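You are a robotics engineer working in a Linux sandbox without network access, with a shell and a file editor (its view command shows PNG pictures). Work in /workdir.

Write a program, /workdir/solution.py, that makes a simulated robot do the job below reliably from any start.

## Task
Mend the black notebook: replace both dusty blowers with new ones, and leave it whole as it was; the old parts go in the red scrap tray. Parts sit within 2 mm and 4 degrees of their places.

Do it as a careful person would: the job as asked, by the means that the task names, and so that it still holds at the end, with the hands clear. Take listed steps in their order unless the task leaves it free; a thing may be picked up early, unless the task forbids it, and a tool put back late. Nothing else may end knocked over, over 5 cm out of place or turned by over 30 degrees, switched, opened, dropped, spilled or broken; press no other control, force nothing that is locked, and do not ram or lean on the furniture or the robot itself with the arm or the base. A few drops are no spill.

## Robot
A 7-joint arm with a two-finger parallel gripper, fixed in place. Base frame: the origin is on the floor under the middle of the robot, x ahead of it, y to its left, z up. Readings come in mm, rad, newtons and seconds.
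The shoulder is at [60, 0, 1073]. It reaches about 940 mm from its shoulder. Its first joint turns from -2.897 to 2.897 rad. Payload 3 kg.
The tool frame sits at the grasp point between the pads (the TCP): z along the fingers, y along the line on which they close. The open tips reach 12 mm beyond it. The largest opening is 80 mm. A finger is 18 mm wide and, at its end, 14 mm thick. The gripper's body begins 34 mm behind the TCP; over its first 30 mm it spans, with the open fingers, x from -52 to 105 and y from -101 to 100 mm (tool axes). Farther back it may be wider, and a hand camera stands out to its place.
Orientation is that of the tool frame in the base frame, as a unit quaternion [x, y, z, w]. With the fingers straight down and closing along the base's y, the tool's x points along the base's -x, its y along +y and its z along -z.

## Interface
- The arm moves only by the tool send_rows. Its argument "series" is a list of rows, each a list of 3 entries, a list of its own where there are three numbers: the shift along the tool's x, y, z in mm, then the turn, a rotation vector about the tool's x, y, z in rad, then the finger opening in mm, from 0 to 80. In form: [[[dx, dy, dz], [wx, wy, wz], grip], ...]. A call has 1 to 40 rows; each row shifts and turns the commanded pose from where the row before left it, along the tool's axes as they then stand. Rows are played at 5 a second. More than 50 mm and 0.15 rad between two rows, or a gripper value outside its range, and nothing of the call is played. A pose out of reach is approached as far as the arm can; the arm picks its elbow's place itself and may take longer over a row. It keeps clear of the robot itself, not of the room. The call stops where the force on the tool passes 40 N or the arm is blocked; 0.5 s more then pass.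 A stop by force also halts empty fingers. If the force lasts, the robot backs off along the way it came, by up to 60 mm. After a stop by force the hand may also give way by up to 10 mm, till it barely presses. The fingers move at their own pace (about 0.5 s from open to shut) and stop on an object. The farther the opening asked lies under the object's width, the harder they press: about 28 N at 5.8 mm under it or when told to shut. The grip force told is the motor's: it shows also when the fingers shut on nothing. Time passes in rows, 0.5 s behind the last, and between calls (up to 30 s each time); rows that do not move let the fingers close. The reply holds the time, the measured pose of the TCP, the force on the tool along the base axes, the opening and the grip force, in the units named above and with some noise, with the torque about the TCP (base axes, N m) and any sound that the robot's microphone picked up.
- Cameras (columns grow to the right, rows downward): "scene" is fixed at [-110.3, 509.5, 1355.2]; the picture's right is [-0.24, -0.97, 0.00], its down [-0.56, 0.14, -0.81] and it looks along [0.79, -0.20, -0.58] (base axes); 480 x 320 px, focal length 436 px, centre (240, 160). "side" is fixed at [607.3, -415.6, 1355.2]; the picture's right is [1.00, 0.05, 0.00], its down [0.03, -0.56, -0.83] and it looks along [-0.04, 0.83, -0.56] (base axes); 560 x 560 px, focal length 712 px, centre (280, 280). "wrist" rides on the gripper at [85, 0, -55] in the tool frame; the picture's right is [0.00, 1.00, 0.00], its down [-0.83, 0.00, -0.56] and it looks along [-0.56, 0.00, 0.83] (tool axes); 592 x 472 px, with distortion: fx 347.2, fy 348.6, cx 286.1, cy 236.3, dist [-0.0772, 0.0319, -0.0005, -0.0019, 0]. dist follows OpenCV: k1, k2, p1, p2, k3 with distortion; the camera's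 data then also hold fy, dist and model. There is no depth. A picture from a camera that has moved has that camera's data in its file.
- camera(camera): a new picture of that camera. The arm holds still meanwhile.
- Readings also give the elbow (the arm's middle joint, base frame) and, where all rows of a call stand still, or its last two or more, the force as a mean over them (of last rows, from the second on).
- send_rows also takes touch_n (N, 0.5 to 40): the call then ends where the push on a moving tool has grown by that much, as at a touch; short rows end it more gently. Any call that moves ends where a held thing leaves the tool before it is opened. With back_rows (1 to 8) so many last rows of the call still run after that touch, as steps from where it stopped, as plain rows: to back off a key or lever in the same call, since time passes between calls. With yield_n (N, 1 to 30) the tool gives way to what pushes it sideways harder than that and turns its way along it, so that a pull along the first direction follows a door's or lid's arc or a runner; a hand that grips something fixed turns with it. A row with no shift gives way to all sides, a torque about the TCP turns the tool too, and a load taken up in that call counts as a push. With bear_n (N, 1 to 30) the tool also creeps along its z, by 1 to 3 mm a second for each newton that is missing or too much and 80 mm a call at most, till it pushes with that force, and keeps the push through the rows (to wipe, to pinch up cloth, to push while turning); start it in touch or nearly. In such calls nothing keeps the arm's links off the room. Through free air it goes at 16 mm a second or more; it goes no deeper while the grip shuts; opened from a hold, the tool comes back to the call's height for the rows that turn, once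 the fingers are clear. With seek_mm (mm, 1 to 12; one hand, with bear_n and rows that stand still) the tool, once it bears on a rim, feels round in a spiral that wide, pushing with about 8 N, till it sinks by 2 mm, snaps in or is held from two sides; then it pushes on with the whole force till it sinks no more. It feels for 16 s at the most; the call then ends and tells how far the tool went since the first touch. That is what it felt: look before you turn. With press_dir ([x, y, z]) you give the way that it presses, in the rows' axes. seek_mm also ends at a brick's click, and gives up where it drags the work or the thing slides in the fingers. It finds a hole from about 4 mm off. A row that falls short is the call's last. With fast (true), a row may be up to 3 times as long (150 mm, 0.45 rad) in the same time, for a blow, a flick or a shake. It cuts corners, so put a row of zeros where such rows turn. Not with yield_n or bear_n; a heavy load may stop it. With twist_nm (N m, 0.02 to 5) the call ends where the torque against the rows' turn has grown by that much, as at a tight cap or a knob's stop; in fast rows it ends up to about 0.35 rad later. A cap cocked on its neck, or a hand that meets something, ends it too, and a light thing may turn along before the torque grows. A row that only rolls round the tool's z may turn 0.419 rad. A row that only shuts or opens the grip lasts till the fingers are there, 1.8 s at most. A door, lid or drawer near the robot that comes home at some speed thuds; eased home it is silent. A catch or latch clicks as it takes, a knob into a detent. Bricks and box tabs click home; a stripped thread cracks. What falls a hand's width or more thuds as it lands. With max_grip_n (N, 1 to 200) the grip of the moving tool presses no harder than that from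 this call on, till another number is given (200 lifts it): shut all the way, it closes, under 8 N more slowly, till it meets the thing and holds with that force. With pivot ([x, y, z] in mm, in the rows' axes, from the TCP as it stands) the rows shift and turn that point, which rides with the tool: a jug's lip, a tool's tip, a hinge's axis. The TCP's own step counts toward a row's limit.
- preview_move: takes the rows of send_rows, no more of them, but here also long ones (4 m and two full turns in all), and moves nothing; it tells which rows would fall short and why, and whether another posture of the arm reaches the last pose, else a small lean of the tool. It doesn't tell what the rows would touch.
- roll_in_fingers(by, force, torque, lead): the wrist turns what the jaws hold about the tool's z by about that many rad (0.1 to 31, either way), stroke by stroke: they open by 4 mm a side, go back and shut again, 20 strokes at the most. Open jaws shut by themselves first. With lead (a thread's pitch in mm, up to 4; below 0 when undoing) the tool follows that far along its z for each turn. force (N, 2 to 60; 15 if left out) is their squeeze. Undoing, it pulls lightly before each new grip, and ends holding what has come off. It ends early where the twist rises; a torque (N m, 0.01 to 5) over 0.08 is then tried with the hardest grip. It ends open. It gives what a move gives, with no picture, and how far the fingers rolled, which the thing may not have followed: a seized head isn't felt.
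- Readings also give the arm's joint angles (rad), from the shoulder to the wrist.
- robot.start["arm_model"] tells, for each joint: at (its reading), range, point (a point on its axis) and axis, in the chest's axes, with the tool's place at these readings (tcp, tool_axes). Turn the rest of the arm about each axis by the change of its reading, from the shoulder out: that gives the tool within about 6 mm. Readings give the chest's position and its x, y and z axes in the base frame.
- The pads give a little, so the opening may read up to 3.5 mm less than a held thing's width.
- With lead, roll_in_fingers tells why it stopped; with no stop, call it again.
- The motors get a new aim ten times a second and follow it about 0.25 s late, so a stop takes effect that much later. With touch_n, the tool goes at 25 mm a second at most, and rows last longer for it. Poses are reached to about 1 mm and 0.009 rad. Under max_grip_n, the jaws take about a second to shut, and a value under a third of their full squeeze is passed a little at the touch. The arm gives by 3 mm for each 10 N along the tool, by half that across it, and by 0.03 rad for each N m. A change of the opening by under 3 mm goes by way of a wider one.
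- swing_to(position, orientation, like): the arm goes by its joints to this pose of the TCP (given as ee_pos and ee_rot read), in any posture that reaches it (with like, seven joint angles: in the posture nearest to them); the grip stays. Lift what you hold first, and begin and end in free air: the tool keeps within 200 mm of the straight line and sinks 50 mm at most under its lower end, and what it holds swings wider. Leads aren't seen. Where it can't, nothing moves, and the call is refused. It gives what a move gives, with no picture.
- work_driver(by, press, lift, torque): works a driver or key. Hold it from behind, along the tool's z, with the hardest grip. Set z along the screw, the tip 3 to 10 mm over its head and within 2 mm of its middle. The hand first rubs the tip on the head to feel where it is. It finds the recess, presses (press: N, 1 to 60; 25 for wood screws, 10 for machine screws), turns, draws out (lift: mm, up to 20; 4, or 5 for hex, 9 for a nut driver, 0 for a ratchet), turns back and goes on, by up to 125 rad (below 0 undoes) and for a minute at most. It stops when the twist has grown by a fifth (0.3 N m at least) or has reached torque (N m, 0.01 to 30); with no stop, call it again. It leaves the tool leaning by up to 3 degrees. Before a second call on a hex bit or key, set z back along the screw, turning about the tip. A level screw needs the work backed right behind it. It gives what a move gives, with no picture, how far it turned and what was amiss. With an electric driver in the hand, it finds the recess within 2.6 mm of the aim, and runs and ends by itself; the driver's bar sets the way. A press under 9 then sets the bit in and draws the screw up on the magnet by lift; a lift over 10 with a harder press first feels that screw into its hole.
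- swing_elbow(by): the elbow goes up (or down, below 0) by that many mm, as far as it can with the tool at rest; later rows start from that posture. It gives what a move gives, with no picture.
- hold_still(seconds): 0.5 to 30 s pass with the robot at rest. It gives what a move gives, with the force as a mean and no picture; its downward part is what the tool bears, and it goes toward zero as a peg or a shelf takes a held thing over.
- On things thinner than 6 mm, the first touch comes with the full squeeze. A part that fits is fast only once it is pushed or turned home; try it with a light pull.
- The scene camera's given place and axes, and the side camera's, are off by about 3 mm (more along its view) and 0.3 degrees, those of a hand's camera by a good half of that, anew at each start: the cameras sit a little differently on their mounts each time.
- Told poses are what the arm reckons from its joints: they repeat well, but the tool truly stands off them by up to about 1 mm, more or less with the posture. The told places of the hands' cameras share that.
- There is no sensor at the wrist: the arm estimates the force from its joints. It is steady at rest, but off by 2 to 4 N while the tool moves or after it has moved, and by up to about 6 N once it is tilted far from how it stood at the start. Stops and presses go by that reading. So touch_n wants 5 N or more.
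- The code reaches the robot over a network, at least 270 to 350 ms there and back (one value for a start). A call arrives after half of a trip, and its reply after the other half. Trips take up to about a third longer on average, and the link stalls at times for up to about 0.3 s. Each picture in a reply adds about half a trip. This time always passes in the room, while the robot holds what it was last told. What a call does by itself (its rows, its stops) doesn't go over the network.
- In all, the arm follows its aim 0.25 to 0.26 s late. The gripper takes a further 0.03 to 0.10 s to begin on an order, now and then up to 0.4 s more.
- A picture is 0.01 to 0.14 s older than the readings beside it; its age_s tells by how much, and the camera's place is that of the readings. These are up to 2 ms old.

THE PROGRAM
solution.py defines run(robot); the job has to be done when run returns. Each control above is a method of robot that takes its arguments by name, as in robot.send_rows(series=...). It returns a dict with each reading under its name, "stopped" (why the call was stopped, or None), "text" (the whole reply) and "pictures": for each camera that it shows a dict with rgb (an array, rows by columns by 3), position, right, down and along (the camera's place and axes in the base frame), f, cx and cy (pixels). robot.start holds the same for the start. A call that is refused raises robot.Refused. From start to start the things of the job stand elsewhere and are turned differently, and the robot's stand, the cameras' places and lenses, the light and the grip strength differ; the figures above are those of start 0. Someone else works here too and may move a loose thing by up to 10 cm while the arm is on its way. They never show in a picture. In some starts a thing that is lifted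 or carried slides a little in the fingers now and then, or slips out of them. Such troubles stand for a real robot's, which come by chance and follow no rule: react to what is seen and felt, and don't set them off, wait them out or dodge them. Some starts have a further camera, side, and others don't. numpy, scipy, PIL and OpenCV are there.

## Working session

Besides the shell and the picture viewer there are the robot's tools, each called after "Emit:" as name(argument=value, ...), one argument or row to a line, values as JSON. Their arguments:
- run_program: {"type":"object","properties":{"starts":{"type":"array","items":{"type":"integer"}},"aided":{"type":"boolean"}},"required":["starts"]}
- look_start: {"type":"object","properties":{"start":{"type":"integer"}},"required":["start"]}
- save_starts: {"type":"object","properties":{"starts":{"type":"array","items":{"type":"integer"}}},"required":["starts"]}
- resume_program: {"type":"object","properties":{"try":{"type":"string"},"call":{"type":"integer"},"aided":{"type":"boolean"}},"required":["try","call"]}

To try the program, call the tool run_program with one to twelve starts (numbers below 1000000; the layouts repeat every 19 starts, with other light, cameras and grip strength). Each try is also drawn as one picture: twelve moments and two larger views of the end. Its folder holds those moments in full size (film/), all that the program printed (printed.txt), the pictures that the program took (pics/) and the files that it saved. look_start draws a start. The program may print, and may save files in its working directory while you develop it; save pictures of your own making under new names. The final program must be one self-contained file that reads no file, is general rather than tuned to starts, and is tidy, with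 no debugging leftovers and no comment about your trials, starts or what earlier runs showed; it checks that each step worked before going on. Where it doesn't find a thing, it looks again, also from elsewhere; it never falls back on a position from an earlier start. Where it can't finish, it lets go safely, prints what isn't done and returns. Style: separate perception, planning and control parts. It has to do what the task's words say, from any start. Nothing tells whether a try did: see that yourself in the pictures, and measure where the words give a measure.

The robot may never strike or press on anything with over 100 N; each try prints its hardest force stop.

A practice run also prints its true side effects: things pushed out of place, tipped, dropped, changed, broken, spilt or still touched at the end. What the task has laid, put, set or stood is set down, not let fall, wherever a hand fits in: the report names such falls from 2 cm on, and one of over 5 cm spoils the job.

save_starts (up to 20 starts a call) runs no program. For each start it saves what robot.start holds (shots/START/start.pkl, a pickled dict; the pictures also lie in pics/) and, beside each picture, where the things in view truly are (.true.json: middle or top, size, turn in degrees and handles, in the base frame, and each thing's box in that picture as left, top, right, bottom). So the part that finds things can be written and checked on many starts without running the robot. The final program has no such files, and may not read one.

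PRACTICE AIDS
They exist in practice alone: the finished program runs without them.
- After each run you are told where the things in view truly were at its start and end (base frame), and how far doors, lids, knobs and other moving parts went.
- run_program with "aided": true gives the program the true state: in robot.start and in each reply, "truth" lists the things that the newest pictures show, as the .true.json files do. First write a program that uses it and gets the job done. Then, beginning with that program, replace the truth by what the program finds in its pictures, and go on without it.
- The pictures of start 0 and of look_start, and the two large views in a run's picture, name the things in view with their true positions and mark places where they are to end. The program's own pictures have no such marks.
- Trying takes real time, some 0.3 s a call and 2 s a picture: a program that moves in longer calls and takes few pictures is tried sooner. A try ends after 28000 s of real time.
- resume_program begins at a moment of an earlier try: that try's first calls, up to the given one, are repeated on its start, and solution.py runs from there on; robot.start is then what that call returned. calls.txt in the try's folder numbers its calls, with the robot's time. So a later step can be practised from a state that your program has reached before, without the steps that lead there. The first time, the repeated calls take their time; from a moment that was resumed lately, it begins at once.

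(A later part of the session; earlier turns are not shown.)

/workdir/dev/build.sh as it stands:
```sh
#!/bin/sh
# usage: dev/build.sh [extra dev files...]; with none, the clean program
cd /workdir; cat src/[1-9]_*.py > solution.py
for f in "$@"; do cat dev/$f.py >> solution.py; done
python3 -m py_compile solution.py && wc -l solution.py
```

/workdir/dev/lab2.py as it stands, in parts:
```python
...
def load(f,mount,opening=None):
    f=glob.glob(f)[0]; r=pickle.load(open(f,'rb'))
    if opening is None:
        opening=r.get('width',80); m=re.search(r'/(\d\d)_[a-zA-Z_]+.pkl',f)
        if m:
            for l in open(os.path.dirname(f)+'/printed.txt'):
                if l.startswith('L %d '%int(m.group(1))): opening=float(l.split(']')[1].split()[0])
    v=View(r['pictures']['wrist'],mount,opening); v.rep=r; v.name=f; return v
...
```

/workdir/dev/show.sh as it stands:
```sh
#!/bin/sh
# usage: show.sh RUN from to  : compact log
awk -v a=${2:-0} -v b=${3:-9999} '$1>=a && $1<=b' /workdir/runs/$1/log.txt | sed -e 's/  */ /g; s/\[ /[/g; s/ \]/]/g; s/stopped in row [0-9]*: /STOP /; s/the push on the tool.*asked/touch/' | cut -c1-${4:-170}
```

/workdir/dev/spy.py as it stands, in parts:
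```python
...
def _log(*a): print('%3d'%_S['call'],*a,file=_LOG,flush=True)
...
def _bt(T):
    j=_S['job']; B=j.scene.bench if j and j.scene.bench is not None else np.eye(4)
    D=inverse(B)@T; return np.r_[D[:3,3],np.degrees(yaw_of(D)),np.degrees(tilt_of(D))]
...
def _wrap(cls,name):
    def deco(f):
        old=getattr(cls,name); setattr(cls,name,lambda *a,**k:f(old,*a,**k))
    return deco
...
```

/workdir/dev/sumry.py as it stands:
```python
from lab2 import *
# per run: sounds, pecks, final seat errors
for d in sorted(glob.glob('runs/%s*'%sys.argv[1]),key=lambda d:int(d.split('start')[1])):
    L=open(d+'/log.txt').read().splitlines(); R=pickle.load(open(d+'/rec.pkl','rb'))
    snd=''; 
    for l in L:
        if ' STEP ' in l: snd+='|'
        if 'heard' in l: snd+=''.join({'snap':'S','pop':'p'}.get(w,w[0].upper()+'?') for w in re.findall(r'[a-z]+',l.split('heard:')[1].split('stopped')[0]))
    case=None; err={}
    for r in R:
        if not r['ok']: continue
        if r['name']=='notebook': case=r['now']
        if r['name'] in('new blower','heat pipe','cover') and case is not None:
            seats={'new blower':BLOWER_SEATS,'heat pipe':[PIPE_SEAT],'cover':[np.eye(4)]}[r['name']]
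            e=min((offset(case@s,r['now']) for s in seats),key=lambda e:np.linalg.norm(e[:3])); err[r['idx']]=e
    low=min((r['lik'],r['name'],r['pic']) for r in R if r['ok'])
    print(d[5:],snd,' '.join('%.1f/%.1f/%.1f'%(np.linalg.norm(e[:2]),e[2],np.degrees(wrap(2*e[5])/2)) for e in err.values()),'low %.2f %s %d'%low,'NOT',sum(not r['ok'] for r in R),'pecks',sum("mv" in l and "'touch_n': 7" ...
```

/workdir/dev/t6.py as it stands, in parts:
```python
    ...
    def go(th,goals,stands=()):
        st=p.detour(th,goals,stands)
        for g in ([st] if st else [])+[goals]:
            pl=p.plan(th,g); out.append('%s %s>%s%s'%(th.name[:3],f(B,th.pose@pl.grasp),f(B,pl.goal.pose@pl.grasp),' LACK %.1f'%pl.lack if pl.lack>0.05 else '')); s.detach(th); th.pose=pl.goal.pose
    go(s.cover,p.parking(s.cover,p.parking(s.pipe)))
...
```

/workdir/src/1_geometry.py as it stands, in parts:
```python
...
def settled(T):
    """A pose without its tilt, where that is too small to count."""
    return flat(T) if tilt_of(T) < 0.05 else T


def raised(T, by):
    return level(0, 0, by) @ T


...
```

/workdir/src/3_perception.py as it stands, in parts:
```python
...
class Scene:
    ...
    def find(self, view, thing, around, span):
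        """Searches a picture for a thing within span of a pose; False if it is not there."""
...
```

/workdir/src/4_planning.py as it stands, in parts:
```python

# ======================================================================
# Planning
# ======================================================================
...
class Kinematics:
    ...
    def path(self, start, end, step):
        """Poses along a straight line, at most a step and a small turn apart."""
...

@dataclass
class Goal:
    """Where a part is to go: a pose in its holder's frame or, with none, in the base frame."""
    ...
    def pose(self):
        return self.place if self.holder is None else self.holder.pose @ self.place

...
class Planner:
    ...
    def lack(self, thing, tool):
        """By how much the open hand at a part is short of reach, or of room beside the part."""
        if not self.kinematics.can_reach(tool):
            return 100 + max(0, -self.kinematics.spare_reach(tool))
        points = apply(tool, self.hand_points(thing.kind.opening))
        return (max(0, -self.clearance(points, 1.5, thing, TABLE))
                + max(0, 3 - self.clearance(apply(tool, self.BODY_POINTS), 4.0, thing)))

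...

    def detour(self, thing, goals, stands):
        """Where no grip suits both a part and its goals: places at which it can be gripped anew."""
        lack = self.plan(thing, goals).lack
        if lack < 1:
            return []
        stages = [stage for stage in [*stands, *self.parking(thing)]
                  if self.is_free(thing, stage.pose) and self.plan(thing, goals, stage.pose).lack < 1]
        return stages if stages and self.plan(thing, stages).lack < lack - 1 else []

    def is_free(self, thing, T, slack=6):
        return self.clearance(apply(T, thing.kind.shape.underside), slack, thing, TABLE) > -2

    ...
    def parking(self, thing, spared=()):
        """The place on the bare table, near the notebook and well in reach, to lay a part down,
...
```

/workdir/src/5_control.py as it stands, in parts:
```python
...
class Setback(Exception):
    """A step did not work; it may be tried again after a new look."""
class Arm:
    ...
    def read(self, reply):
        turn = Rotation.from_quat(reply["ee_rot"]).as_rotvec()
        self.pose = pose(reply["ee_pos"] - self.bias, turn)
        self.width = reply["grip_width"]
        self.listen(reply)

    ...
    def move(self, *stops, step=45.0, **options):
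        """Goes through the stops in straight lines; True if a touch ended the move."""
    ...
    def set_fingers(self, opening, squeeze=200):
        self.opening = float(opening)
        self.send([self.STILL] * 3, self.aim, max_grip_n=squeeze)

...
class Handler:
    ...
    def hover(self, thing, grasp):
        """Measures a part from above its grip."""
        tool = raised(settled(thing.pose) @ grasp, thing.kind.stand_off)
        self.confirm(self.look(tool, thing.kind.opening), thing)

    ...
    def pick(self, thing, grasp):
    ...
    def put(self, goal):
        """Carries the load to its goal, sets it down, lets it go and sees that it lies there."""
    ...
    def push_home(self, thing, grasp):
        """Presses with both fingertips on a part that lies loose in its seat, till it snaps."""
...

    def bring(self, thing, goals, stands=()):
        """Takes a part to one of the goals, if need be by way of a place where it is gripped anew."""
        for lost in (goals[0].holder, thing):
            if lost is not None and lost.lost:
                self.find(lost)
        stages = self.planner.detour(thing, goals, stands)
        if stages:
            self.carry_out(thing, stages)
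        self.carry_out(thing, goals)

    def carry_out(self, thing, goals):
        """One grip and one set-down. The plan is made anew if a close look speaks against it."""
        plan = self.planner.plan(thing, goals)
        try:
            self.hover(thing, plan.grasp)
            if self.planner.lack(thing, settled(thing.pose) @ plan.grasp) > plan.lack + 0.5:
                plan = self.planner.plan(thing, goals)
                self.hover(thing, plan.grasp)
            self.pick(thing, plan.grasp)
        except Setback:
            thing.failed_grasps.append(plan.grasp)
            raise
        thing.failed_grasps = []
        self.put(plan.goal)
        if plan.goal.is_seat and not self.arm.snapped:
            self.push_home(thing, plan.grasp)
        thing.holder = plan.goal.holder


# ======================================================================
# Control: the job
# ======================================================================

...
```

```bash
cd /workdir; cat > dev/ed.py <<'E'
def edit(f,pairs):
    s=open(f).read()
    for a,b in pairs:
        assert s.count(a)==1,(f,a,s.count(a))
        s=s.replace(a,b)
    open(f,'w').write(s)
def between(f,a,b,new):
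    s=open(f).read(); i=s.index(a); j=s.index(b,i) if b else len(s)
    open(f,'w').write(s[:i]+new+s[j:])
F1,F2,F3,F4,F5=('/workdir/src/'+n+'.py' for n in('1_geometry','2_things','3_perception','4_planning','5_control'))
E
python3 - <<'E'
import sys; sys.path.insert(0,'dev')
from ed import *
edit(F4,[("@dataclass\nclass Goal:","@dataclass(eq=False)\nclass Goal:")])
between(F4,'    def detour(','    def is_free(','''    def next_move(self, thing, goals, stands):
        """The plan that takes a part to one of the goals or, where no grip suits both ends, to
        a stand or a parking place at which it can be gripped anew."""
        direct = self.plan(thing, goals)
        if direct.lack < 1:
            return direct
        stages = [stage for stage in [*stands, *self.parking(thing)]
                  if self.is_free(thing, stage.pose) and self.plan(thing, goals, stage.pose).lack < 1]
        detour = self.plan(thing, stages) if stages else direct
        return detour if detour.lack < direct.lack - 1 else direct

''')
between(F5,'    def bring(self','# ======================================================================\n# Control: the job','''    def bring(self, thing, goals, stands=()):
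        """Takes a part to one of the goals, if need be by way of a place to grip it anew."""
        for lost in (goals[0].holder, thing):
            if lost is not None and lost.lost:
                self.find(lost)
        for _ in range(2):
            plan = self.fetch(thing, partial(self.planner.next_move, thing, goals, stands))
            self.put(plan.goal)
            if plan.goal.is_seat and not self.arm.snapped:
                self.push_home(thing, plan.grasp)
            if plan.goal in goals:
                thing.holder = plan.goal.holder
                return
        raise Setback(f"no grip of the {thing.name} suits its goal")

    def fetch(self, thing, make_plan):
        """Picks a part up by a plan, which is made anew if a close look speaks against it."""
        plan = make_plan()
        try:
            self.hover(thing, plan.grasp)
            if self.planner.lack(thing, settled(thing.pose) @ plan.grasp) > 0.5:
                plan = make_plan()
                self.hover(thing, plan.grasp)
            self.pick(thing, plan.grasp)
        except Setback:
            thing.failed_grasps.append(plan.grasp)
            raise
        thing.failed_grasps = []
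        return plan


''')
edit('dev/t6.py',[("""        st=p.detour(th,goals,stands)
        for g in ([st] if st else [])+[goals]:
            pl=p.plan(th,g);""","""        pl=None
        while pl is None or pl.goal not in goals:
            pl=p.next_move(th,goals,stands);""")])
E
cat > dev/drop.py <<'E'


# ---- development only: dropping parts on purpose ----
_D={'rng':None,'done':set(),'arm':False}
@_wrap(Planner,'carry')
def _(old,p,start,end,thing,held):
    stops=old(p,start,end,thing,held); j=_S['job']
    if _D['rng'] is None: _D['rng']=np.random.default_rng(int(j.robot.start['pictures']['scene']['rgb'].sum())%99991+_SEED)
    key=(id(thing),_S.get('step'))
    if key in _D['done'] or _D['rng'].random()>_RATE.get(thing.name,0): _D['done'].add(key); return stops
    _D['done'].add(key); a=j.arm; k=int(_D['rng'].uniform(.1,.95)*len(stops))
    a.move(*stops[:k+1],step=18)
    a.opening=thing.kind.width+6.; a.move(*stops[k+1:k+3],step=18)
    _log('DROP',thing.name,_bt(a.pose@held)); a.move(raised(a.aim,12)); a.set_fingers(0)
    raise Setback('dropped '+thing.name)
@_wrap(Job,'insist')
def _(old,j,step):
    _S['step']=getattr(step,'func',step).__name__; return old(j,step)
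_SEED=0
_RATE={'cover':.8,'heat pipe':.8,'dusty blower':.7,'new blower':.7}
E
python3 dev/t6.py 16 | tail -6; dev/build.sh spy drop
```

```text
   dus (98 42 -0.9 h0 l0)>(332 -75 -7.2 h0 l0)
   new (232 60 -6.2 h0 l10)>(-106 42 -1.1 h0 l10)
   new (340 44 -6.7 h-90 l20)>(240 44 -6.7 h-90 l20)
   new (232 60 -6.2 h0 l10)>(90 42 -1.1 h0 l10)
   hea (-244 -40 -24.8 h-90 l0)>(0 42 0.0 h0 l0)
   cov (-510 -40 -25.7 h0 l0)>(0 0 13.3 h0 l0)
1577 solution.py
```

Emit:
run_program(
  starts=[20,21,22,23,24,25,27,35],
)

```text
start 20: the program ran to its end; ended at 570 s after 308 calls; force stops 0; side effects: none; picture: runs/016_start20/film.png
truly, at the start (base frame, mm): new blower middle [470.0, 655.0, 744.0], turned 0.0 degrees; new blower middle [570.0, 655.0, 744.0], turned 0.0 degrees; bottom cover middle [230.0, 595.0, 765.0], turned 0.0 degrees; scrap top [520.0, 520.0, 738.0], turned 0.0 degrees
truly, at the end (base frame, mm): new blower middle [132.0, 637.0, 750.0], turned 0.0 degrees; new blower middle [328.0, 637.0, 750.0], turned 0.0 degrees; heat pipe middle [-143.0, 620.0, 728.0], turned -2.0 degrees; bottom cover middle [-111.0, 555.0, 726.0], turned 0.0 degrees; dusty blower middle [479.0, 520.0, 743.0], turned 0.0 degrees; scrap top [520.0, 520.0, 738.0], turned 0.0 degrees; dropper cap middle [-288.0, 893.0, 789.0], turned 90.0 degrees; oil bottle middle [-288.0, 893.0, 755.0], turned 90.0 degrees; black notebook middle [230.0, 598.0, 748.0], turned 0.0 degrees
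truly, parts that move: laptop lid turns from 0 (shut) to 130 (open) degrees: -0 at the start, -0 to -0 on the way, -0 at the end
Stopped: the fingers met something at the heat pipe. Not done: put the heat pipe back; put the cover back; check the scrap tray.
setbacks ['37 dropped cover', '70 a part slipped out of the fingers', '106 dropped dusty blower', '156 a part slipped out of the fingers', '232 dropped heat pipe', '243 the fingers met something at the heat pipe', '251 the fingers met something at the heat pipe', '259 the fingers met something at the heat pipe', '267 the fingers met something at the heat pipe', '275 the fingers met something at the heat pipe', '283 the fingers met something at the heat pipe', '291 the fingers met something at the heat pipe', '299 the fingers met something at the heat pipe', '307 the fingers met something at the heat pipe']

start 21: the program ran to its end; ended at 570 s after 291 calls; force stops 0; side effects: none; picture: runs/016_start21/film.png
truly, at the start (base frame, mm): new blower middle [555.0, -320.0, 744.0], turned -90.0 degrees; new blower middle [555.0, -420.0, 744.0], turned -90.0 degrees; bottom cover middle [495.0, -80.0, 765.0], turned -90.0 degrees; scrap top [420.0, -370.0, 738.0], turned -90.0 degrees; blue work board middle [485.0, -195.0, 729.0], turned -90.0 degrees; black notebook middle [498.0, -80.0, 748.0], turned -90.0 degrees; red scrap tray middle [420.0, -370.0, 746.0], turned -90.0 degrees
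truly, at the end (base frame, mm): new blower middle [536.0, 18.0, 750.0], turned -90.0 degrees; new blower middle [536.0, -178.0, 750.0], turned -90.0 degrees; bottom cover middle [494.0, -80.0, 765.0], turned -90.0 degrees; dusty blower middle [420.0, -328.0, 743.0], turned -90.0 degrees; dusty blower middle [420.0, -411.0, 743.0], turned -90.0 degrees; scrap top [420.0, -370.0, 738.0], turned -90.0 degrees; red scrap tray middle [420.0, -370.0, 746.0], turned -90.0 degrees; blue work board middle [485.0, -195.0, 729.0], turned -90.0 degrees; solid state drive middle [470.0, -650.0, 727.0], turned -92.0 degrees; black notebook middle [497.0, -80.0, 748.0], turned -90.0 degrees; laptop battery middle [380.0, -690.0, 728.0], turned -89.0 degrees; computer mouse middle [754.0, -359.0, 741.0], turned -94.0 degrees
truly, parts that move: laptop lid turns from 0 (shut) to 130 (open) degrees: -0 at the start, -0 to -0 on the way, -0 at the end
setbacks ['36 dropped cover', '90 dropped dusty blower', '124 dropped dusty blower', '158 dropped new blower', '241 dropped cover']

start 22: the program ran to its end; ended at 694 s after 369 calls; force stops 0; side effects: nb case was pushed out of place; picture: runs/016_start22/film.png
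truly, at the start (base frame, mm): new blower middle [583.0, 202.0, 744.0], turned -45.0 degrees; new blower middle [654.0, 131.0, 744.0], turned -45.0 degrees; bottom cover middle [371.0, 329.0, 765.0], turned -45.0 degrees; scrap top [523.0, 71.0, 738.0], turned -45.0 degrees; red scrap tray middle [523.0, 71.0, 746.0], turned -45.0 degrees; solid state drive middle [757.0, -92.0, 727.0], turned -47.0 degrees; laptop battery middle [721.0, -184.0, 728.0], turned -44.0 degrees; blue work board middle [445.0, 241.0, 729.0], turned -45.0 degrees; blue parts tray middle [803.0, -201.0, 729.0], turned -45.0 degrees
truly, at the end (base frame, mm): new blower middle [273.0, 429.0, 750.0], turned -40.0 degrees; new blower middle [421.0, 301.0, 750.0], turned -41.0 degrees; bottom cover middle [320.0, 333.0, 765.0], turned -41.0 degrees; dusty blower middle [494.0, 101.0, 743.0], turned -45.0 degrees; dusty blower middle [552.0, 41.0, 743.0], turned -45.0 degrees; scrap top [523.0, 71.0, 738.0], turned -45.0 degrees; red scrap tray middle [523.0, 71.0, 746.0], turned -45.0 degrees; blue work board middle [445.0, 241.0, 729.0], turned -45.0 degrees; solid state drive middle [757.0, -92.0, 727.0], turned -47.0 degrees; laptop battery middle [721.0, -184.0, 728.0], turned -44.0 degrees; black notebook middle [322.0, 336.0, 748.0], turned -41.0 degrees; computer mouse middle [752.0, 315.0, 741.0], turned -49.0 degrees
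truly, parts that move: laptop lid turns from 0 (shut) to 130 (open) degrees: -0 at the start, -0 to -0 on the way, -0 at the end
setbacks ['37 dropped cover', '51 the cover was not where it had been', '93 dropped heat pipe', '119 the dusty blower was not where it had been', '133 dropped dusty blower', '167 dropped dusty blower', '198 a part slipped out of the fingers', '235 dropped new blower', '272 dropped heat pipe', '319 dropped cover']

start 23: the program ran to its end; ended at 662 s after 357 calls; force stops 1, the hardest at 40 N; side effects: none; picture: runs/016_start23/film.png
truly, at the start (base frame, mm): new blower middle [420.0, 605.0, 744.0], turned 0.0 degrees; new blower middle [520.0, 605.0, 744.0], turned 0.0 degrees; bottom cover middle [180.0, 545.0, 765.0], turned 0.0 degrees; scrap top [470.0, 470.0, 738.0], turned 0.0 degrees; red scrap tray middle [470.0, 470.0, 746.0], turned 0.0 degrees
truly, at the end (base frame, mm): new blower middle [83.0, 587.0, 750.0], turned 0.0 degrees; new blower middle [279.0, 587.0, 750.0], turned 0.0 degrees; bottom cover middle [180.0, 545.0, 765.0], turned 0.0 degrees; dusty blower middle [430.0, 456.0, 743.0], turned 4.0 degrees; dusty blower middle [512.0, 470.0, 743.0], turned 90.0 degrees; scrap top [470.0, 470.0, 738.0], turned 0.0 degrees; red scrap tray middle [470.0, 470.0, 746.0], turned 0.0 degrees; blue work board middle [295.0, 535.0, 729.0], turned 0.0 degrees; solid state drive middle [750.0, 520.0, 727.0], turned -2.0 degrees; black notebook middle [180.0, 548.0, 748.0], turned 0.0 degrees; laptop battery middle [790.0, 430.0, 728.0], turned 1.0 degrees; computer mouse middle [459.0, 804.0, 741.0], turned -4.0 degrees
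truly, parts that move: laptop lid turns from 0 (shut) to 130 (open) degrees: -0 at the start, -0 to -0 on the way, -0 at the end
setbacks ['36 dropped cover', '72 dropped heat pipe', '106 dropped dusty blower', '140 dropped dusty blower', '176 dropped new blower', '215 dropped new blower', '252 dropped heat pipe', '264 the fingers do not hold the heat pipe', '307 dropped cover']

start 24: the program ran to its end; ended at 571 s after 290 calls; force stops 0; side effects: none; picture: runs/016_start24/film.png
truly, at the start (base frame, mm): new blower middle [370.0, 605.0, 744.0], turned 0.0 degrees; new blower middle [470.0, 605.0, 744.0], turned 0.0 degrees; bottom cover middle [130.0, 545.0, 765.0], turned 0.0 degrees; scrap top [420.0, 470.0, 738.0], turned 0.0 degrees; black notebook middle [130.0, 548.0, 748.0], turned 0.0 degrees; blue work board middle [245.0, 535.0, 729.0], turned 0.0 degrees
truly, at the end (base frame, mm): new blower middle [32.0, 587.0, 750.0], turned 0.0 degrees; new blower middle [228.0, 587.0, 750.0], turned 0.0 degrees; bottom cover middle [130.0, 545.0, 765.0], turned 0.0 degrees; dusty blower middle [377.0, 471.0, 743.0], turned 0.0 degrees; dusty blower middle [461.0, 470.0, 743.0], turned 0.0 degrees; scrap top [420.0, 470.0, 738.0], turned 0.0 degrees; red scrap tray middle [420.0, 470.0, 746.0], turned 0.0 degrees; blue work board middle [245.0, 535.0, 729.0], turned 0.0 degrees; solid state drive middle [700.0, 520.0, 727.0], turned -2.0 degrees; black notebook middle [130.0, 548.0, 748.0], turned 0.0 degrees; laptop battery middle [740.0, 430.0, 728.0], turned 1.0 degrees; computer mouse middle [409.0, 804.0, 741.0], turned -4.0 degrees
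truly, parts that move: laptop lid turns from 0 (shut) to 130 (open) degrees: -0 at the start, -0 to -0 on the way, -0 at the end
setbacks ['37 dropped cover', '73 dropped heat pipe', '107 dropped dusty blower', '159 dropped new blower', '196 dropped new blower', '258 dropped cover']

start 25: the program ran to its end; ended at 545 s after 291 calls; force stops 0; side effects: none; picture: runs/016_start25/film.png
truly, at the start (base frame, mm): new blower middle [583.0, 202.0, 744.0], turned -45.0 degrees; new blower middle [654.0, 131.0, 744.0], turned -45.0 degrees; bottom cover middle [371.0, 329.0, 765.0], turned -45.0 degrees; scrap top [523.0, 71.0, 738.0], turned -45.0 degrees; red scrap tray middle [523.0, 71.0, 746.0], turned -45.0 degrees; laptop battery middle [721.0, -184.0, 728.0], turned -44.0 degrees; solid state drive middle [757.0, -92.0, 727.0], turned -47.0 degrees
truly, at the end (base frame, mm): new blower middle [333.0, 429.0, 750.0], turned -45.0 degrees; new blower middle [472.0, 291.0, 750.0], turned -45.0 degrees; bottom cover middle [373.0, 330.0, 765.0], turned -45.0 degrees; dusty blower middle [491.0, 98.0, 743.0], turned -46.0 degrees; dusty blower middle [554.0, 42.0, 743.0], turned -46.0 degrees; scrap top [523.0, 71.0, 738.0], turned -45.0 degrees; red scrap tray middle [523.0, 71.0, 746.0], turned -45.0 degrees; blue work board middle [445.0, 240.0, 729.0], turned -45.0 degrees; black notebook middle [375.0, 332.0, 748.0], turned -45.0 degrees; solid state drive middle [757.0, -92.0, 727.0], turned -47.0 degrees; laptop battery middle [721.0, -184.0, 728.0], turned -44.0 degrees; computer mouse middle [752.0, 315.0, 741.0], turned -49.0 degrees
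truly, parts that move: laptop lid turns from 0 (shut) to 130 (open) degrees: -0 at the start, -0 to -0 on the way, -0 at the end
setbacks ['57 dropped heat pipe', '109 dropped dusty blower', '122 a part slipped out of the fingers', '156 dropped new blower', '195 dropped new blower', '232 dropped heat pipe']

start 27: the program ran to its end; ended at 235 s after 107 calls; force stops 0; side effects: none; picture: runs/016_start27/film.png
truly, at the start (base frame, mm): new blower middle [505.0, -270.0, 744.0], turned -90.0 degrees; new blower middle [505.0, -370.0, 744.0], turned -90.0 degrees; bottom cover middle [445.0, -30.0, 765.0], turned -90.0 degrees; scrap top [370.0, -320.0, 738.0], turned -90.0 degrees; red scrap tray middle [370.0, -320.0, 746.0], turned -90.0 degrees; blue work board middle [435.0, -145.0, 729.0], turned -90.0 degrees; black notebook middle [448.0, -30.0, 748.0], turned -90.0 degrees; computer mouse middle [704.0, -309.0, 741.0], turned -94.0 degrees
truly, at the end (base frame, mm): new blower middle [505.0, -270.0, 744.0], turned -90.0 degrees; new blower middle [505.0, -370.0, 744.0], turned -90.0 degrees; heat pipe middle [407.0, 504.0, 726.0], turned -90.0 degrees; bottom cover middle [415.0, 259.0, 728.0], turned -180.0 degrees; dusty blower middle [487.0, 68.0, 750.0], turned -90.0 degrees; dusty blower middle [487.0, -128.0, 750.0], turned -90.0 degrees; scrap top [370.0, -320.0, 738.0], turned -90.0 degrees; dropper cap middle [743.0, 488.0, 789.0], turned 0.0 degrees; oil bottle middle [743.0, 488.0, 755.0], turned 0.0 degrees
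truly, parts that move: laptop lid turns from 0 (shut) to 130 (open) degrees: -0 at the start, -0 to -0 on the way, -0 at the end
Stopped: the arm fell short. Not done: take the heat pipe out; scrap the first dusty blower; scrap the second dusty blower; fit the first new blower; fit the second new blower; put the heat pipe back; put the cover back; check the scrap tray.
setbacks ['37 dropped cover', '70 the arm fell short', '80 the arm fell short', '92 the arm fell short', '100 the arm fell short', '101 the arm fell short', '102 the arm fell short', '103 the arm fell short', '104 the arm fell short', '105 the arm fell short', '106 the arm fell short']

start 35: the program ran to its end; ended at 580 s after 308 calls; force stops 0; side effects: none; picture: runs/016_start35/film.png
truly, at the start (base frame, mm): new blower middle [420.0, 705.0, 744.0], turned 0.0 degrees; new blower middle [520.0, 705.0, 744.0], turned 0.0 degrees; bottom cover middle [180.0, 645.0, 765.0], turned 0.0 degrees; scrap top [470.0, 570.0, 738.0], turned 0.0 degrees; black notebook middle [180.0, 648.0, 748.0], turned 0.0 degrees; blue work board middle [295.0, 635.0, 729.0], turned 0.0 degrees
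truly, at the end (base frame, mm): new blower middle [82.0, 686.0, 750.0], turned 0.0 degrees; new blower middle [278.0, 686.0, 750.0], turned 0.0 degrees; bottom cover middle [180.0, 644.0, 765.0], turned 0.0 degrees; dusty blower middle [431.0, 570.0, 743.0], turned 0.0 degrees; dusty blower middle [512.0, 570.0, 743.0], turned 0.0 degrees; scrap top [470.0, 570.0, 738.0], turned 0.0 degrees; red scrap tray middle [470.0, 570.0, 746.0], turned 0.0 degrees; blue work board middle [295.0, 635.0, 729.0], turned 0.0 degrees; solid state drive middle [750.0, 620.0, 727.0], turned -2.0 degrees; black notebook middle [180.0, 647.0, 748.0], turned 0.0 degrees; laptop battery middle [790.0, 530.0, 728.0], turned 1.0 degrees; computer mouse middle [459.0, 904.0, 741.0], turned -4.0 degrees
truly, parts that move: laptop lid turns from 0 (shut) to 130 (open) degrees: -0 at the start, -0 to -0 on the way, -0 at the end
setbacks ['36 dropped cover', '72 dropped heat pipe', '106 dropped dusty blower', '158 dropped new blower', '195 dropped new blower', '251 dropped heat pipe']
```

```bash
cd /workdir; dev/show.sh 016_start27 28 102 140 | grep -v "max_grip\| mv [1-4] " | head -70
```

```text
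 28 mv 9 {'touch_n': 12} [1.3 -0.8 37.7 -0. 0.] w 51.0 F [-0.9 0. 0.1] 
 29 SEE cover 0.77 [-0.5 -0.2 -0.1 0. 0.1] d [-0.5 -0.1 -0.3 0.1 1. 1.1] 
 30 mv 6 {'touch_n': 7} [0.5 -0.7 13. -0. 0.] w 51.0 F [-1.2 -0.7 1.] 
 33 SEE cover 0.75 [-0.4 0.1 7.7 0. 0.1] d [-0.1 -0.1 -0.1 -1.8 2. -0.8] 
 34 mv 16 [-218.9 -20.5 22.8 -0. 0.] w 43.6 F [-0.4 -1.7 -2.] 
 35 DROP cover [-248.1 -23.1 9.6 -0. 0.1]
 37 SETBACK dropped cover
 40 mv 13 [-246.6 -36.5 140.7 -89.8 0.1] w 80.0 F [-0.5 0.7 -1.5] 
 41 FOUND cover 0.85 [-216.8 -19.7 -11. 0.2 11.3] 10.7s
 41 PLAN cover lack 0.0 cost 0.56 from [-219.4 -19.7 2.1 0.2 11.3] to [-290. -30. -25.7 -90. 0.] 0.0s
 42 mv 14 [-218.1 -20. 107.1 0.6 11.1] w 51.0 F [-0.8 1.3 0.7] 
 43 SEE cover 0.80 [-217.1 -19.6 -11.4 0.1 11.4] d [-0.4 0. -0.4 -0.9 -2.4 -1.6] 
 44 mv 9 {'touch_n': 12} [-219.1 -20.1 25.5 -0. 11.5] w 51.0 F [0. -0.3 1.6] 
 45 SEE cover 0.75 [-217. -20.2 -11.6 0.2 11.4] d [0.1 -0.5 -0.2 -0.5 1.2 1.3] 
 46 mv 6 {'touch_n': 7} [-219.4 -20.5 1.3 0.4 11.5] w 51.0 F [-0.4 0. 1.1] 
 49 SEE cover 0.74 [-217.1 -20. -3.2 0.2 11.3] d [-0.4 0.1 0.1 -1.2 0.5 3.3] 
 50 mv 16 [-289.6 -29.7 -1.6 -89.7 0.3] w 43.6 F [-0.2 0.2 -1.1] 
 51 SEE cover 0.79 [-290.2 -29.9 -14.6 -89.9 0.1] d [0. -0. 0. 0.3 -1. -0.5] 
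 53 mv 13 {'touch_n': 6} [-289.6 -30.2 -24.1 -89.6 0.3] w 43.6 F [-1.2 -0.4 0.4] STOP the force on the tool changed by as much as was asked;
 59 SEE cover 0.84 [-289.8 -29.7 -36.6 -89.8 0.9] d [-0. 0.3 0.6 -0.1 7.9 -0.7] 
 59 STEP look_inside t=140
 60 mv 8 [-0. -30.1 174.1 -90. 0.4] w 80.0 F [-0.8 0.8 -0.1] 
 61 FOUND notebook 0.78 [0.2 0.5 1.1 0. 0.] 7.0s
 61 STEP lay_pipe_aside t=144
 61 PLAN heat pipe lack 0.0 cost 0.33 from [0.2 42.5 1.1 0. 0.] to [-550. -54.1 -24.8 -0. 0.] 0.0s
 62 mv 13 [0.9 41.3 90.2 0.1 0.3] w 40.9 F [-2.1 -0.9 0.1] 
 63 SEE heat pipe 0.90 [-0. 42.5 -2.7 -0. 0.2] d [-0.3 -0. -0. 1.8 -2. -0.6] 
 64 mv 7 {'touch_n': 12} [0.6 42.2 25.2 -0. 0.3] w 40.9 F [0.8 0.3 1.3] 
 65 SEE heat pipe 0.86 [-0.1 42.2 -2.6 -0. 0.2] d [-0.1 -0.3 0. 0.9 0.2 0.4] 
 66 mv 6 {'touch_n': 7} [0.7 41.6 0.8 -0. 0.3] w 40.9 F [-1.1 -0.1 0.7] 
 69 SEE heat pipe 0.86 [-0. 41.9 4.9 0. 0.1] d [0.1 -0. -0. -2.5 4. 0.9] 
 70 mv 40 [-495.9 -43.9 -4.3 -0.2 0.4] w 33.6 F [-0.3 -1.4 -1.6] 
 70 SETBACK the arm fell short
 72 mv 9 {'touch_n': 6} [-494.4 -43.8 -21.4 -0.2 0.2] w 33.6 F [-0.2 -0.5 -0.7] STOP the force on the tool changed by as much as was asked; 
 78 mv 13 [-494.8 -49.7 125.2 -89.9 0.2] w 80.0 F [0.2 0.2 -1.1] 
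 79 FOUND heat pipe 0.94 [-495.4 -44.6 -28.2 -0.1 6.6] 3.4s
 79 PLAN heat pipe lack 0.0 cost 0.16 from [-495.5 -45. -24.6 -0.1 6.6] to [-550. -54.1 -24.8 -0. 0.] 0.0s
 80 mv 13 [-494.6 -47.4 115.9 -76.6 1.] w 40.9 F [-0.6 0. 0.] 
 80 SETBACK the arm fell short
 80 PLAN heat pipe lack 0.0 cost 0.57 from [-487.3 -45.1 -23.6 1. 11.1] to [-541.8 -54.1 -23.9 -0. 10.] 0.0s
 81 mv 12 [-485.9 -45. 66.6 1.3 11.1] w 40.9 F [-0.4 0.3 -0.9] 
 82 SEE heat pipe 0.85 [-495.3 -44.7 -28.4 -0.1 6.8] d [0.1 -0.2 -0.2 1.5 -5.2 1.3] 
 83 mv 7 {'touch_n': 12} [-486.6 -45.6 0.2 1.3 11.] w 40.9 F [-0.7 0.8 -0.2] 
 84 SEE heat pipe 0.78 [-495.5 -44.7 -28.5 -0.1 6.6] d [-0.2 0. -0.1 -2.5 3.8 -0.] 
 85 mv 6 {'touch_n': 7} [-486.6 -45.4 -23.9 1.3 11.] w 40.9 F [-0.5 1.3 1.] 
 88 SEE heat pipe 0.79 [-496. -44.3 -21.1 0.1 6.2] d [-0.7 0.1 -0.4 -7.2 3.5 2.6] 
 89 mv 5 [-526.8 -52.2 -3. 0. 9.7] w 33.8 F [-0.4 -0.8 -2.6] 
 90 SEE heat pipe 0.82 [-536.4 -51.5 -8.3 -0.2 1.2] d [0.1 -0. 0. -0.5 -0.3 0.6] 
 92 mv 11 {'touch_n': 6} [-524.8 -52.2 -20. 0. 10.] w 33.8 F [0.2 0.2 -1.8] 
 92 SETBACK the arm fell short
 94 mv 6 {'touch_n': 6} [-525.1 -52.5 -23.8 0.1 10.2] w 33.8 F [-0.7 0.5 -0.1] STOP the force on the tool changed by as much as was asked; t
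100 mv 14 [-525.8 -53. 36.6 -16. 8.3] w 80.0 F [-0.4 -0.4 -1.5] 
100 SETBACK the arm fell short
101 mv 12 [-524.4 -53.2 40.4 -19. 8.3] w 80.0 F [-0.3 1.6 -0.8] 
101 SETBACK the arm fell short
102 mv 11 [-522.5 -53.5 44.3 -22.6 7.9] w 80.0 F [-0.1 1. -1.5] 
102 SETBACK the arm fell short
```

View /workdir/runs/016_start27/film.png

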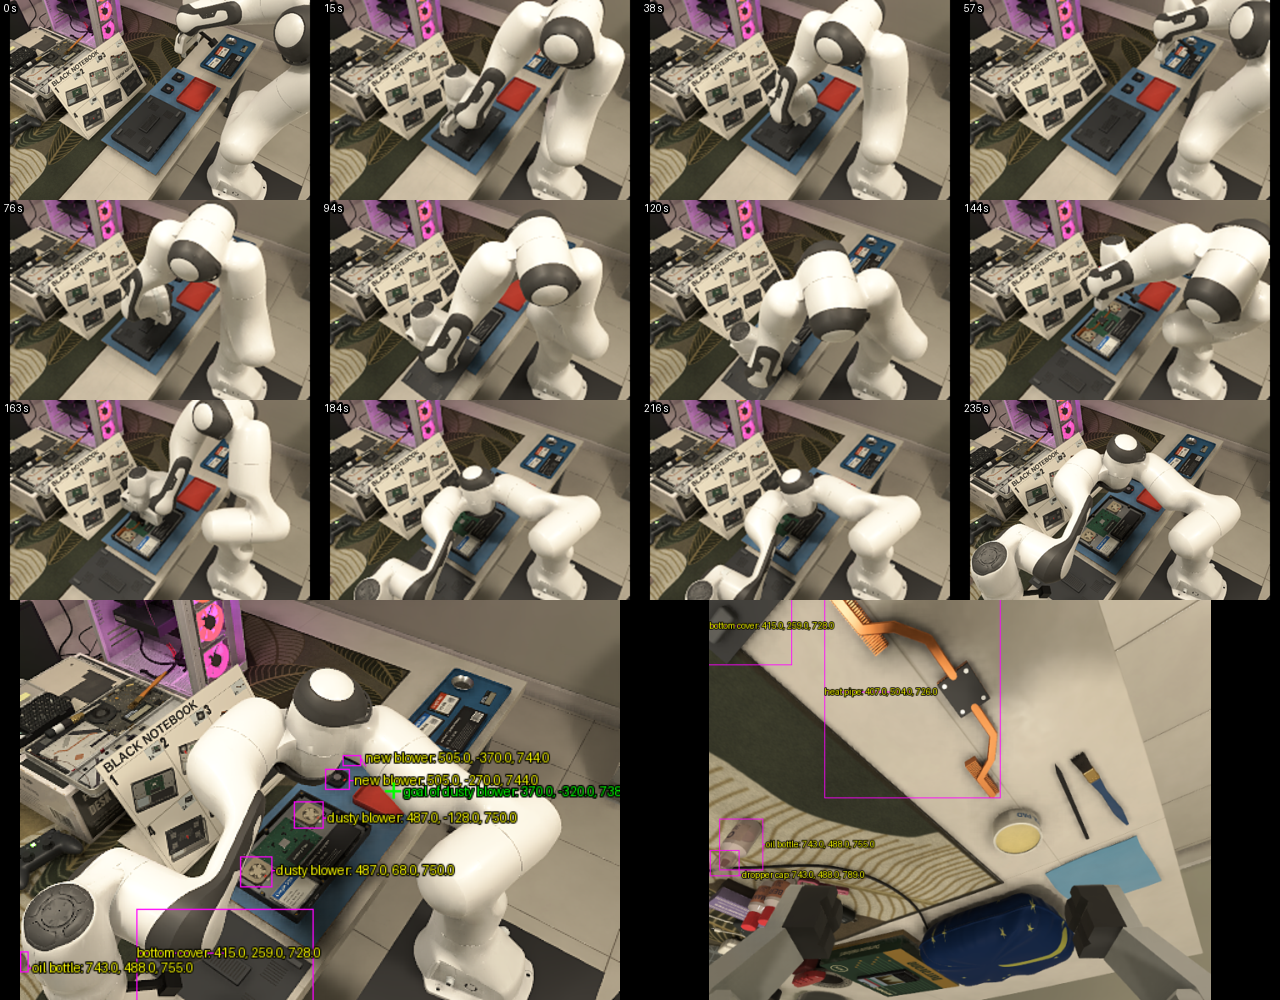

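```bash
cd /workdir; cat > solution.py <<'E'
import numpy as np
def run(robot):
    s=robot.start
    print(s['joint angles'],s['elbow'],s['ee_pos'])
    print([(j['range']) for j in s['arm_model']['joints']] if 'arm_model' in s else s.keys())
    print(s['text'][:600])
E
python3 - <<'E'
import pickle
s=pickle.load(open('/workdir/shots/8/start.pkl','rb')); print(s['arm_model']); 
for i in range(19):
    s=pickle.load(open('/workdir/shots/%d/start.pkl'%i,'rb')); print(i,s['joint angles'],s['elbow'],s['ee_pos'])
E
```

```text
{'at': [-1.12312, -0.10245, -0.05498, 2.24257, -0.00663, 0.99903, -1.17426], 'range': [[-2.86234, 2.86234], [-1.72788, 1.72788], [-2.86234, 2.86234], [0.10472, 3.03687], [-2.86234, 2.86234], [-0.57596, 3.12414], [-3.64774, 2.07694]], 'point': [[60.0, 0.0, 0.0], [60.0, 0.0, 0.0], [46.0, 29.1, 314.3], [77.4, -46.7, 322.8], [219.0, -386.2, 185.2], [219.0, -386.2, 185.2], [253.1, -467.6, 78.3]], 'axis': [[0.0, 0.0, 1.0], [0.9014, 0.4329, 0.0], [-0.0443, 0.0921, 0.9948], [0.9238, 0.3829, 0.0056], [0.3253, -0.7768, -0.5393], [0.9224, 0.3862, 0.0001], [0.0009, -0.002, -1.0]], 'slides': [False, False, False, False, False, False, False], 'tcp': [253.2, -467.8, -21.7], 'tool_axes': [[-1.0, 0.0, -0.0009], [0.0, 1.0, -0.002], [0.0009, -0.002, -1.0]]}
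0 [0.4, -0.616, -0.024, 2.635, -0.016, 1.124, 0.386] [-46.1, -46.8, 1378.0] [390.1, 129.3, 1079.9]
1 [0.998, -0.358, 0.627, 2.389, 0.237, 1.059, 1.473] [-6.9, -14.0, 1392.0] [18.3, 447.8, 1067.0]
2 [0.466, -0.04, 0.002, 2.386, 0.0, 0.796, 0.466] [122.2, 31.0, 1391.9] [497.2, 220.5, 975.5]
3 [0.532, -0.347, 0.007, 2.491, 0.003, 1.0, 0.538] [33.9, -15.1, 1397.8] [424.6, 218.7, 1052.6]
4 [0.822, -0.017, 0.005, 2.257, 0.0, 0.902, 0.829] [112.1, 57.1, 1389.9] [410.0, 381.3, 1010.2]
5 [1.141, -0.346, 0.38, 2.407, 0.145, 1.061, 1.431] [16.9, -19.0, 1396.0] [70.3, 440.9, 1073.3]
6 [0.749, 0.007, 0.014, 2.288, 0.0, 0.846, 0.761] [120.8, 59.1, 1388.0] [432.2, 355.8, 988.7]
7 [0.471, -0.314, 0.026, 2.492, 0.009, 0.963, 0.49] [42.1, -7.1, 1399.0] [438.9, 205.6, 1040.3]
8 [-1.122, -0.103, -0.056, 2.243, -0.007, 0.998, -1.175] [76.7, -47.1, 1396.2] [253.2, -467.9, 1051.6]
9 [0.115, -0.147, 0.007, 2.276, 0.002, 1.012, 0.12] [95.0, 5.0, 1398.1] [549.0, 59.7, 1057.3]
10 [0.654, -0.065, 0.012, 2.25, 0.0, 0.956, 0.667] [109.0, 38.9, 1394.0] [461.4, 316.6, 1032.7]
11 [1.192, -0.36, 0.023, 2.522, 0.01, 0.979, 1.21] [45.9, -31.1, 1398.0] [205.4, 392.5, 1045.0]
12 [1.122, -0.019, 0.028, 2.241, 0.0, 0.92, 1.15] [91.1, 70.0, 1391.0] [272.3, 474.5, 1016.7]
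13 [0.737, -0.091, 0.007, 2.391, 0.0, 0.841, 0.742] [99.0, 35.8, 1395.0] [415.8, 326.3, 993.7]
14 [0.005, -0.297, 0.005, 2.505, 0.003, 0.934, 0.009] [46.9, -0.2, 1399.1] [492.1, 4.9, 1030.2]
15 [0.953, -0.202, 0.012, 2.576, 0.005, 0.768, 0.963] [69.1, 14.9, 1399.0] [305.5, 355.1, 973.5]
16 [0.686, -0.12, 0.002, 2.44, 0.0, 0.822, 0.688] [93.9, 28.0, 1397.1] [423.0, 297.7, 988.4]
17 [0.389, -0.309, 0.002, 2.491, 0.0, 0.96, 0.389] [44.0, -6.2, 1399.0] [459.6, 164.7, 1039.2]
18 [1.36, -0.192, 0.01, 2.426, 0.003, 0.908, 1.37] [63.0, 20.2, 1399.1] [151.6, 452.6, 1020.5]
```

Emit:
resume_program(
  try="016_start27",
  call=68,
)

```text
start 27: the program crashed; ended at 165 s after 0 calls; force stops 0; side effects: nb pipe is still touched; picture: runs/017_start27/film.png
truly, at the start (base frame, mm): new blower middle [505.0, -270.0, 744.0], turned -90.0 degrees; new blower middle [505.0, -370.0, 744.0], turned -90.0 degrees; bottom cover middle [445.0, -30.0, 765.0], turned -90.0 degrees; scrap top [370.0, -320.0, 738.0], turned -90.0 degrees; red scrap tray middle [370.0, -320.0, 746.0], turned -90.0 degrees; blue work board middle [435.0, -145.0, 729.0], turned -90.0 degrees; black notebook middle [448.0, -30.0, 748.0], turned -90.0 degrees; computer mouse middle [704.0, -309.0, 741.0], turned -94.0 degrees
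truly, at the end (base frame, mm): new blower middle [505.0, -270.0, 744.0], turned -90.0 degrees; new blower middle [505.0, -370.0, 744.0], turned -90.0 degrees; heat pipe middle [501.0, -30.0, 759.0], turned -90.0 degrees; bottom cover middle [415.0, 259.0, 728.0], turned -180.0 degrees; dusty blower middle [487.0, 68.0, 750.0], turned -90.0 degrees; dusty blower middle [487.0, -128.0, 750.0], turned -90.0 degrees; scrap top [370.0, -320.0, 738.0], turned -90.0 degrees; black notebook middle [448.0, -30.0, 748.0], turned -90.0 degrees; blue work board middle [435.0, -145.0, 729.0], turned -90.0 degrees; notebook leaflet middle [721.0, -37.0, 857.0], turned -90.0 degrees; red scrap tray middle [370.0, -320.0, 746.0], turned -90.0 degrees; computer mouse middle [704.0, -309.0, 741.0], turned -94.0 degrees
truly, parts that move: laptop lid turns from 0 (shut) to 130 (open) degrees: -0 at the start, -0 to -0 on the way, -0 at the end
[2.217, -0.51, -2.459, 2.513, -0.967, 0.384, -0.944] [227.9, -136.2, 1318.0] [488.0, -29.8, 770.7]
Traceback (most recent call last):
  File "solution.py", line 5, in run
    print([(j['range']) for j in s['arm_model']['joints']] if 'arm_model' in s else s.keys())
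                                 ~~~~~~~~~~~~~~^^^^^^^^^^
KeyError: 'joints'
```

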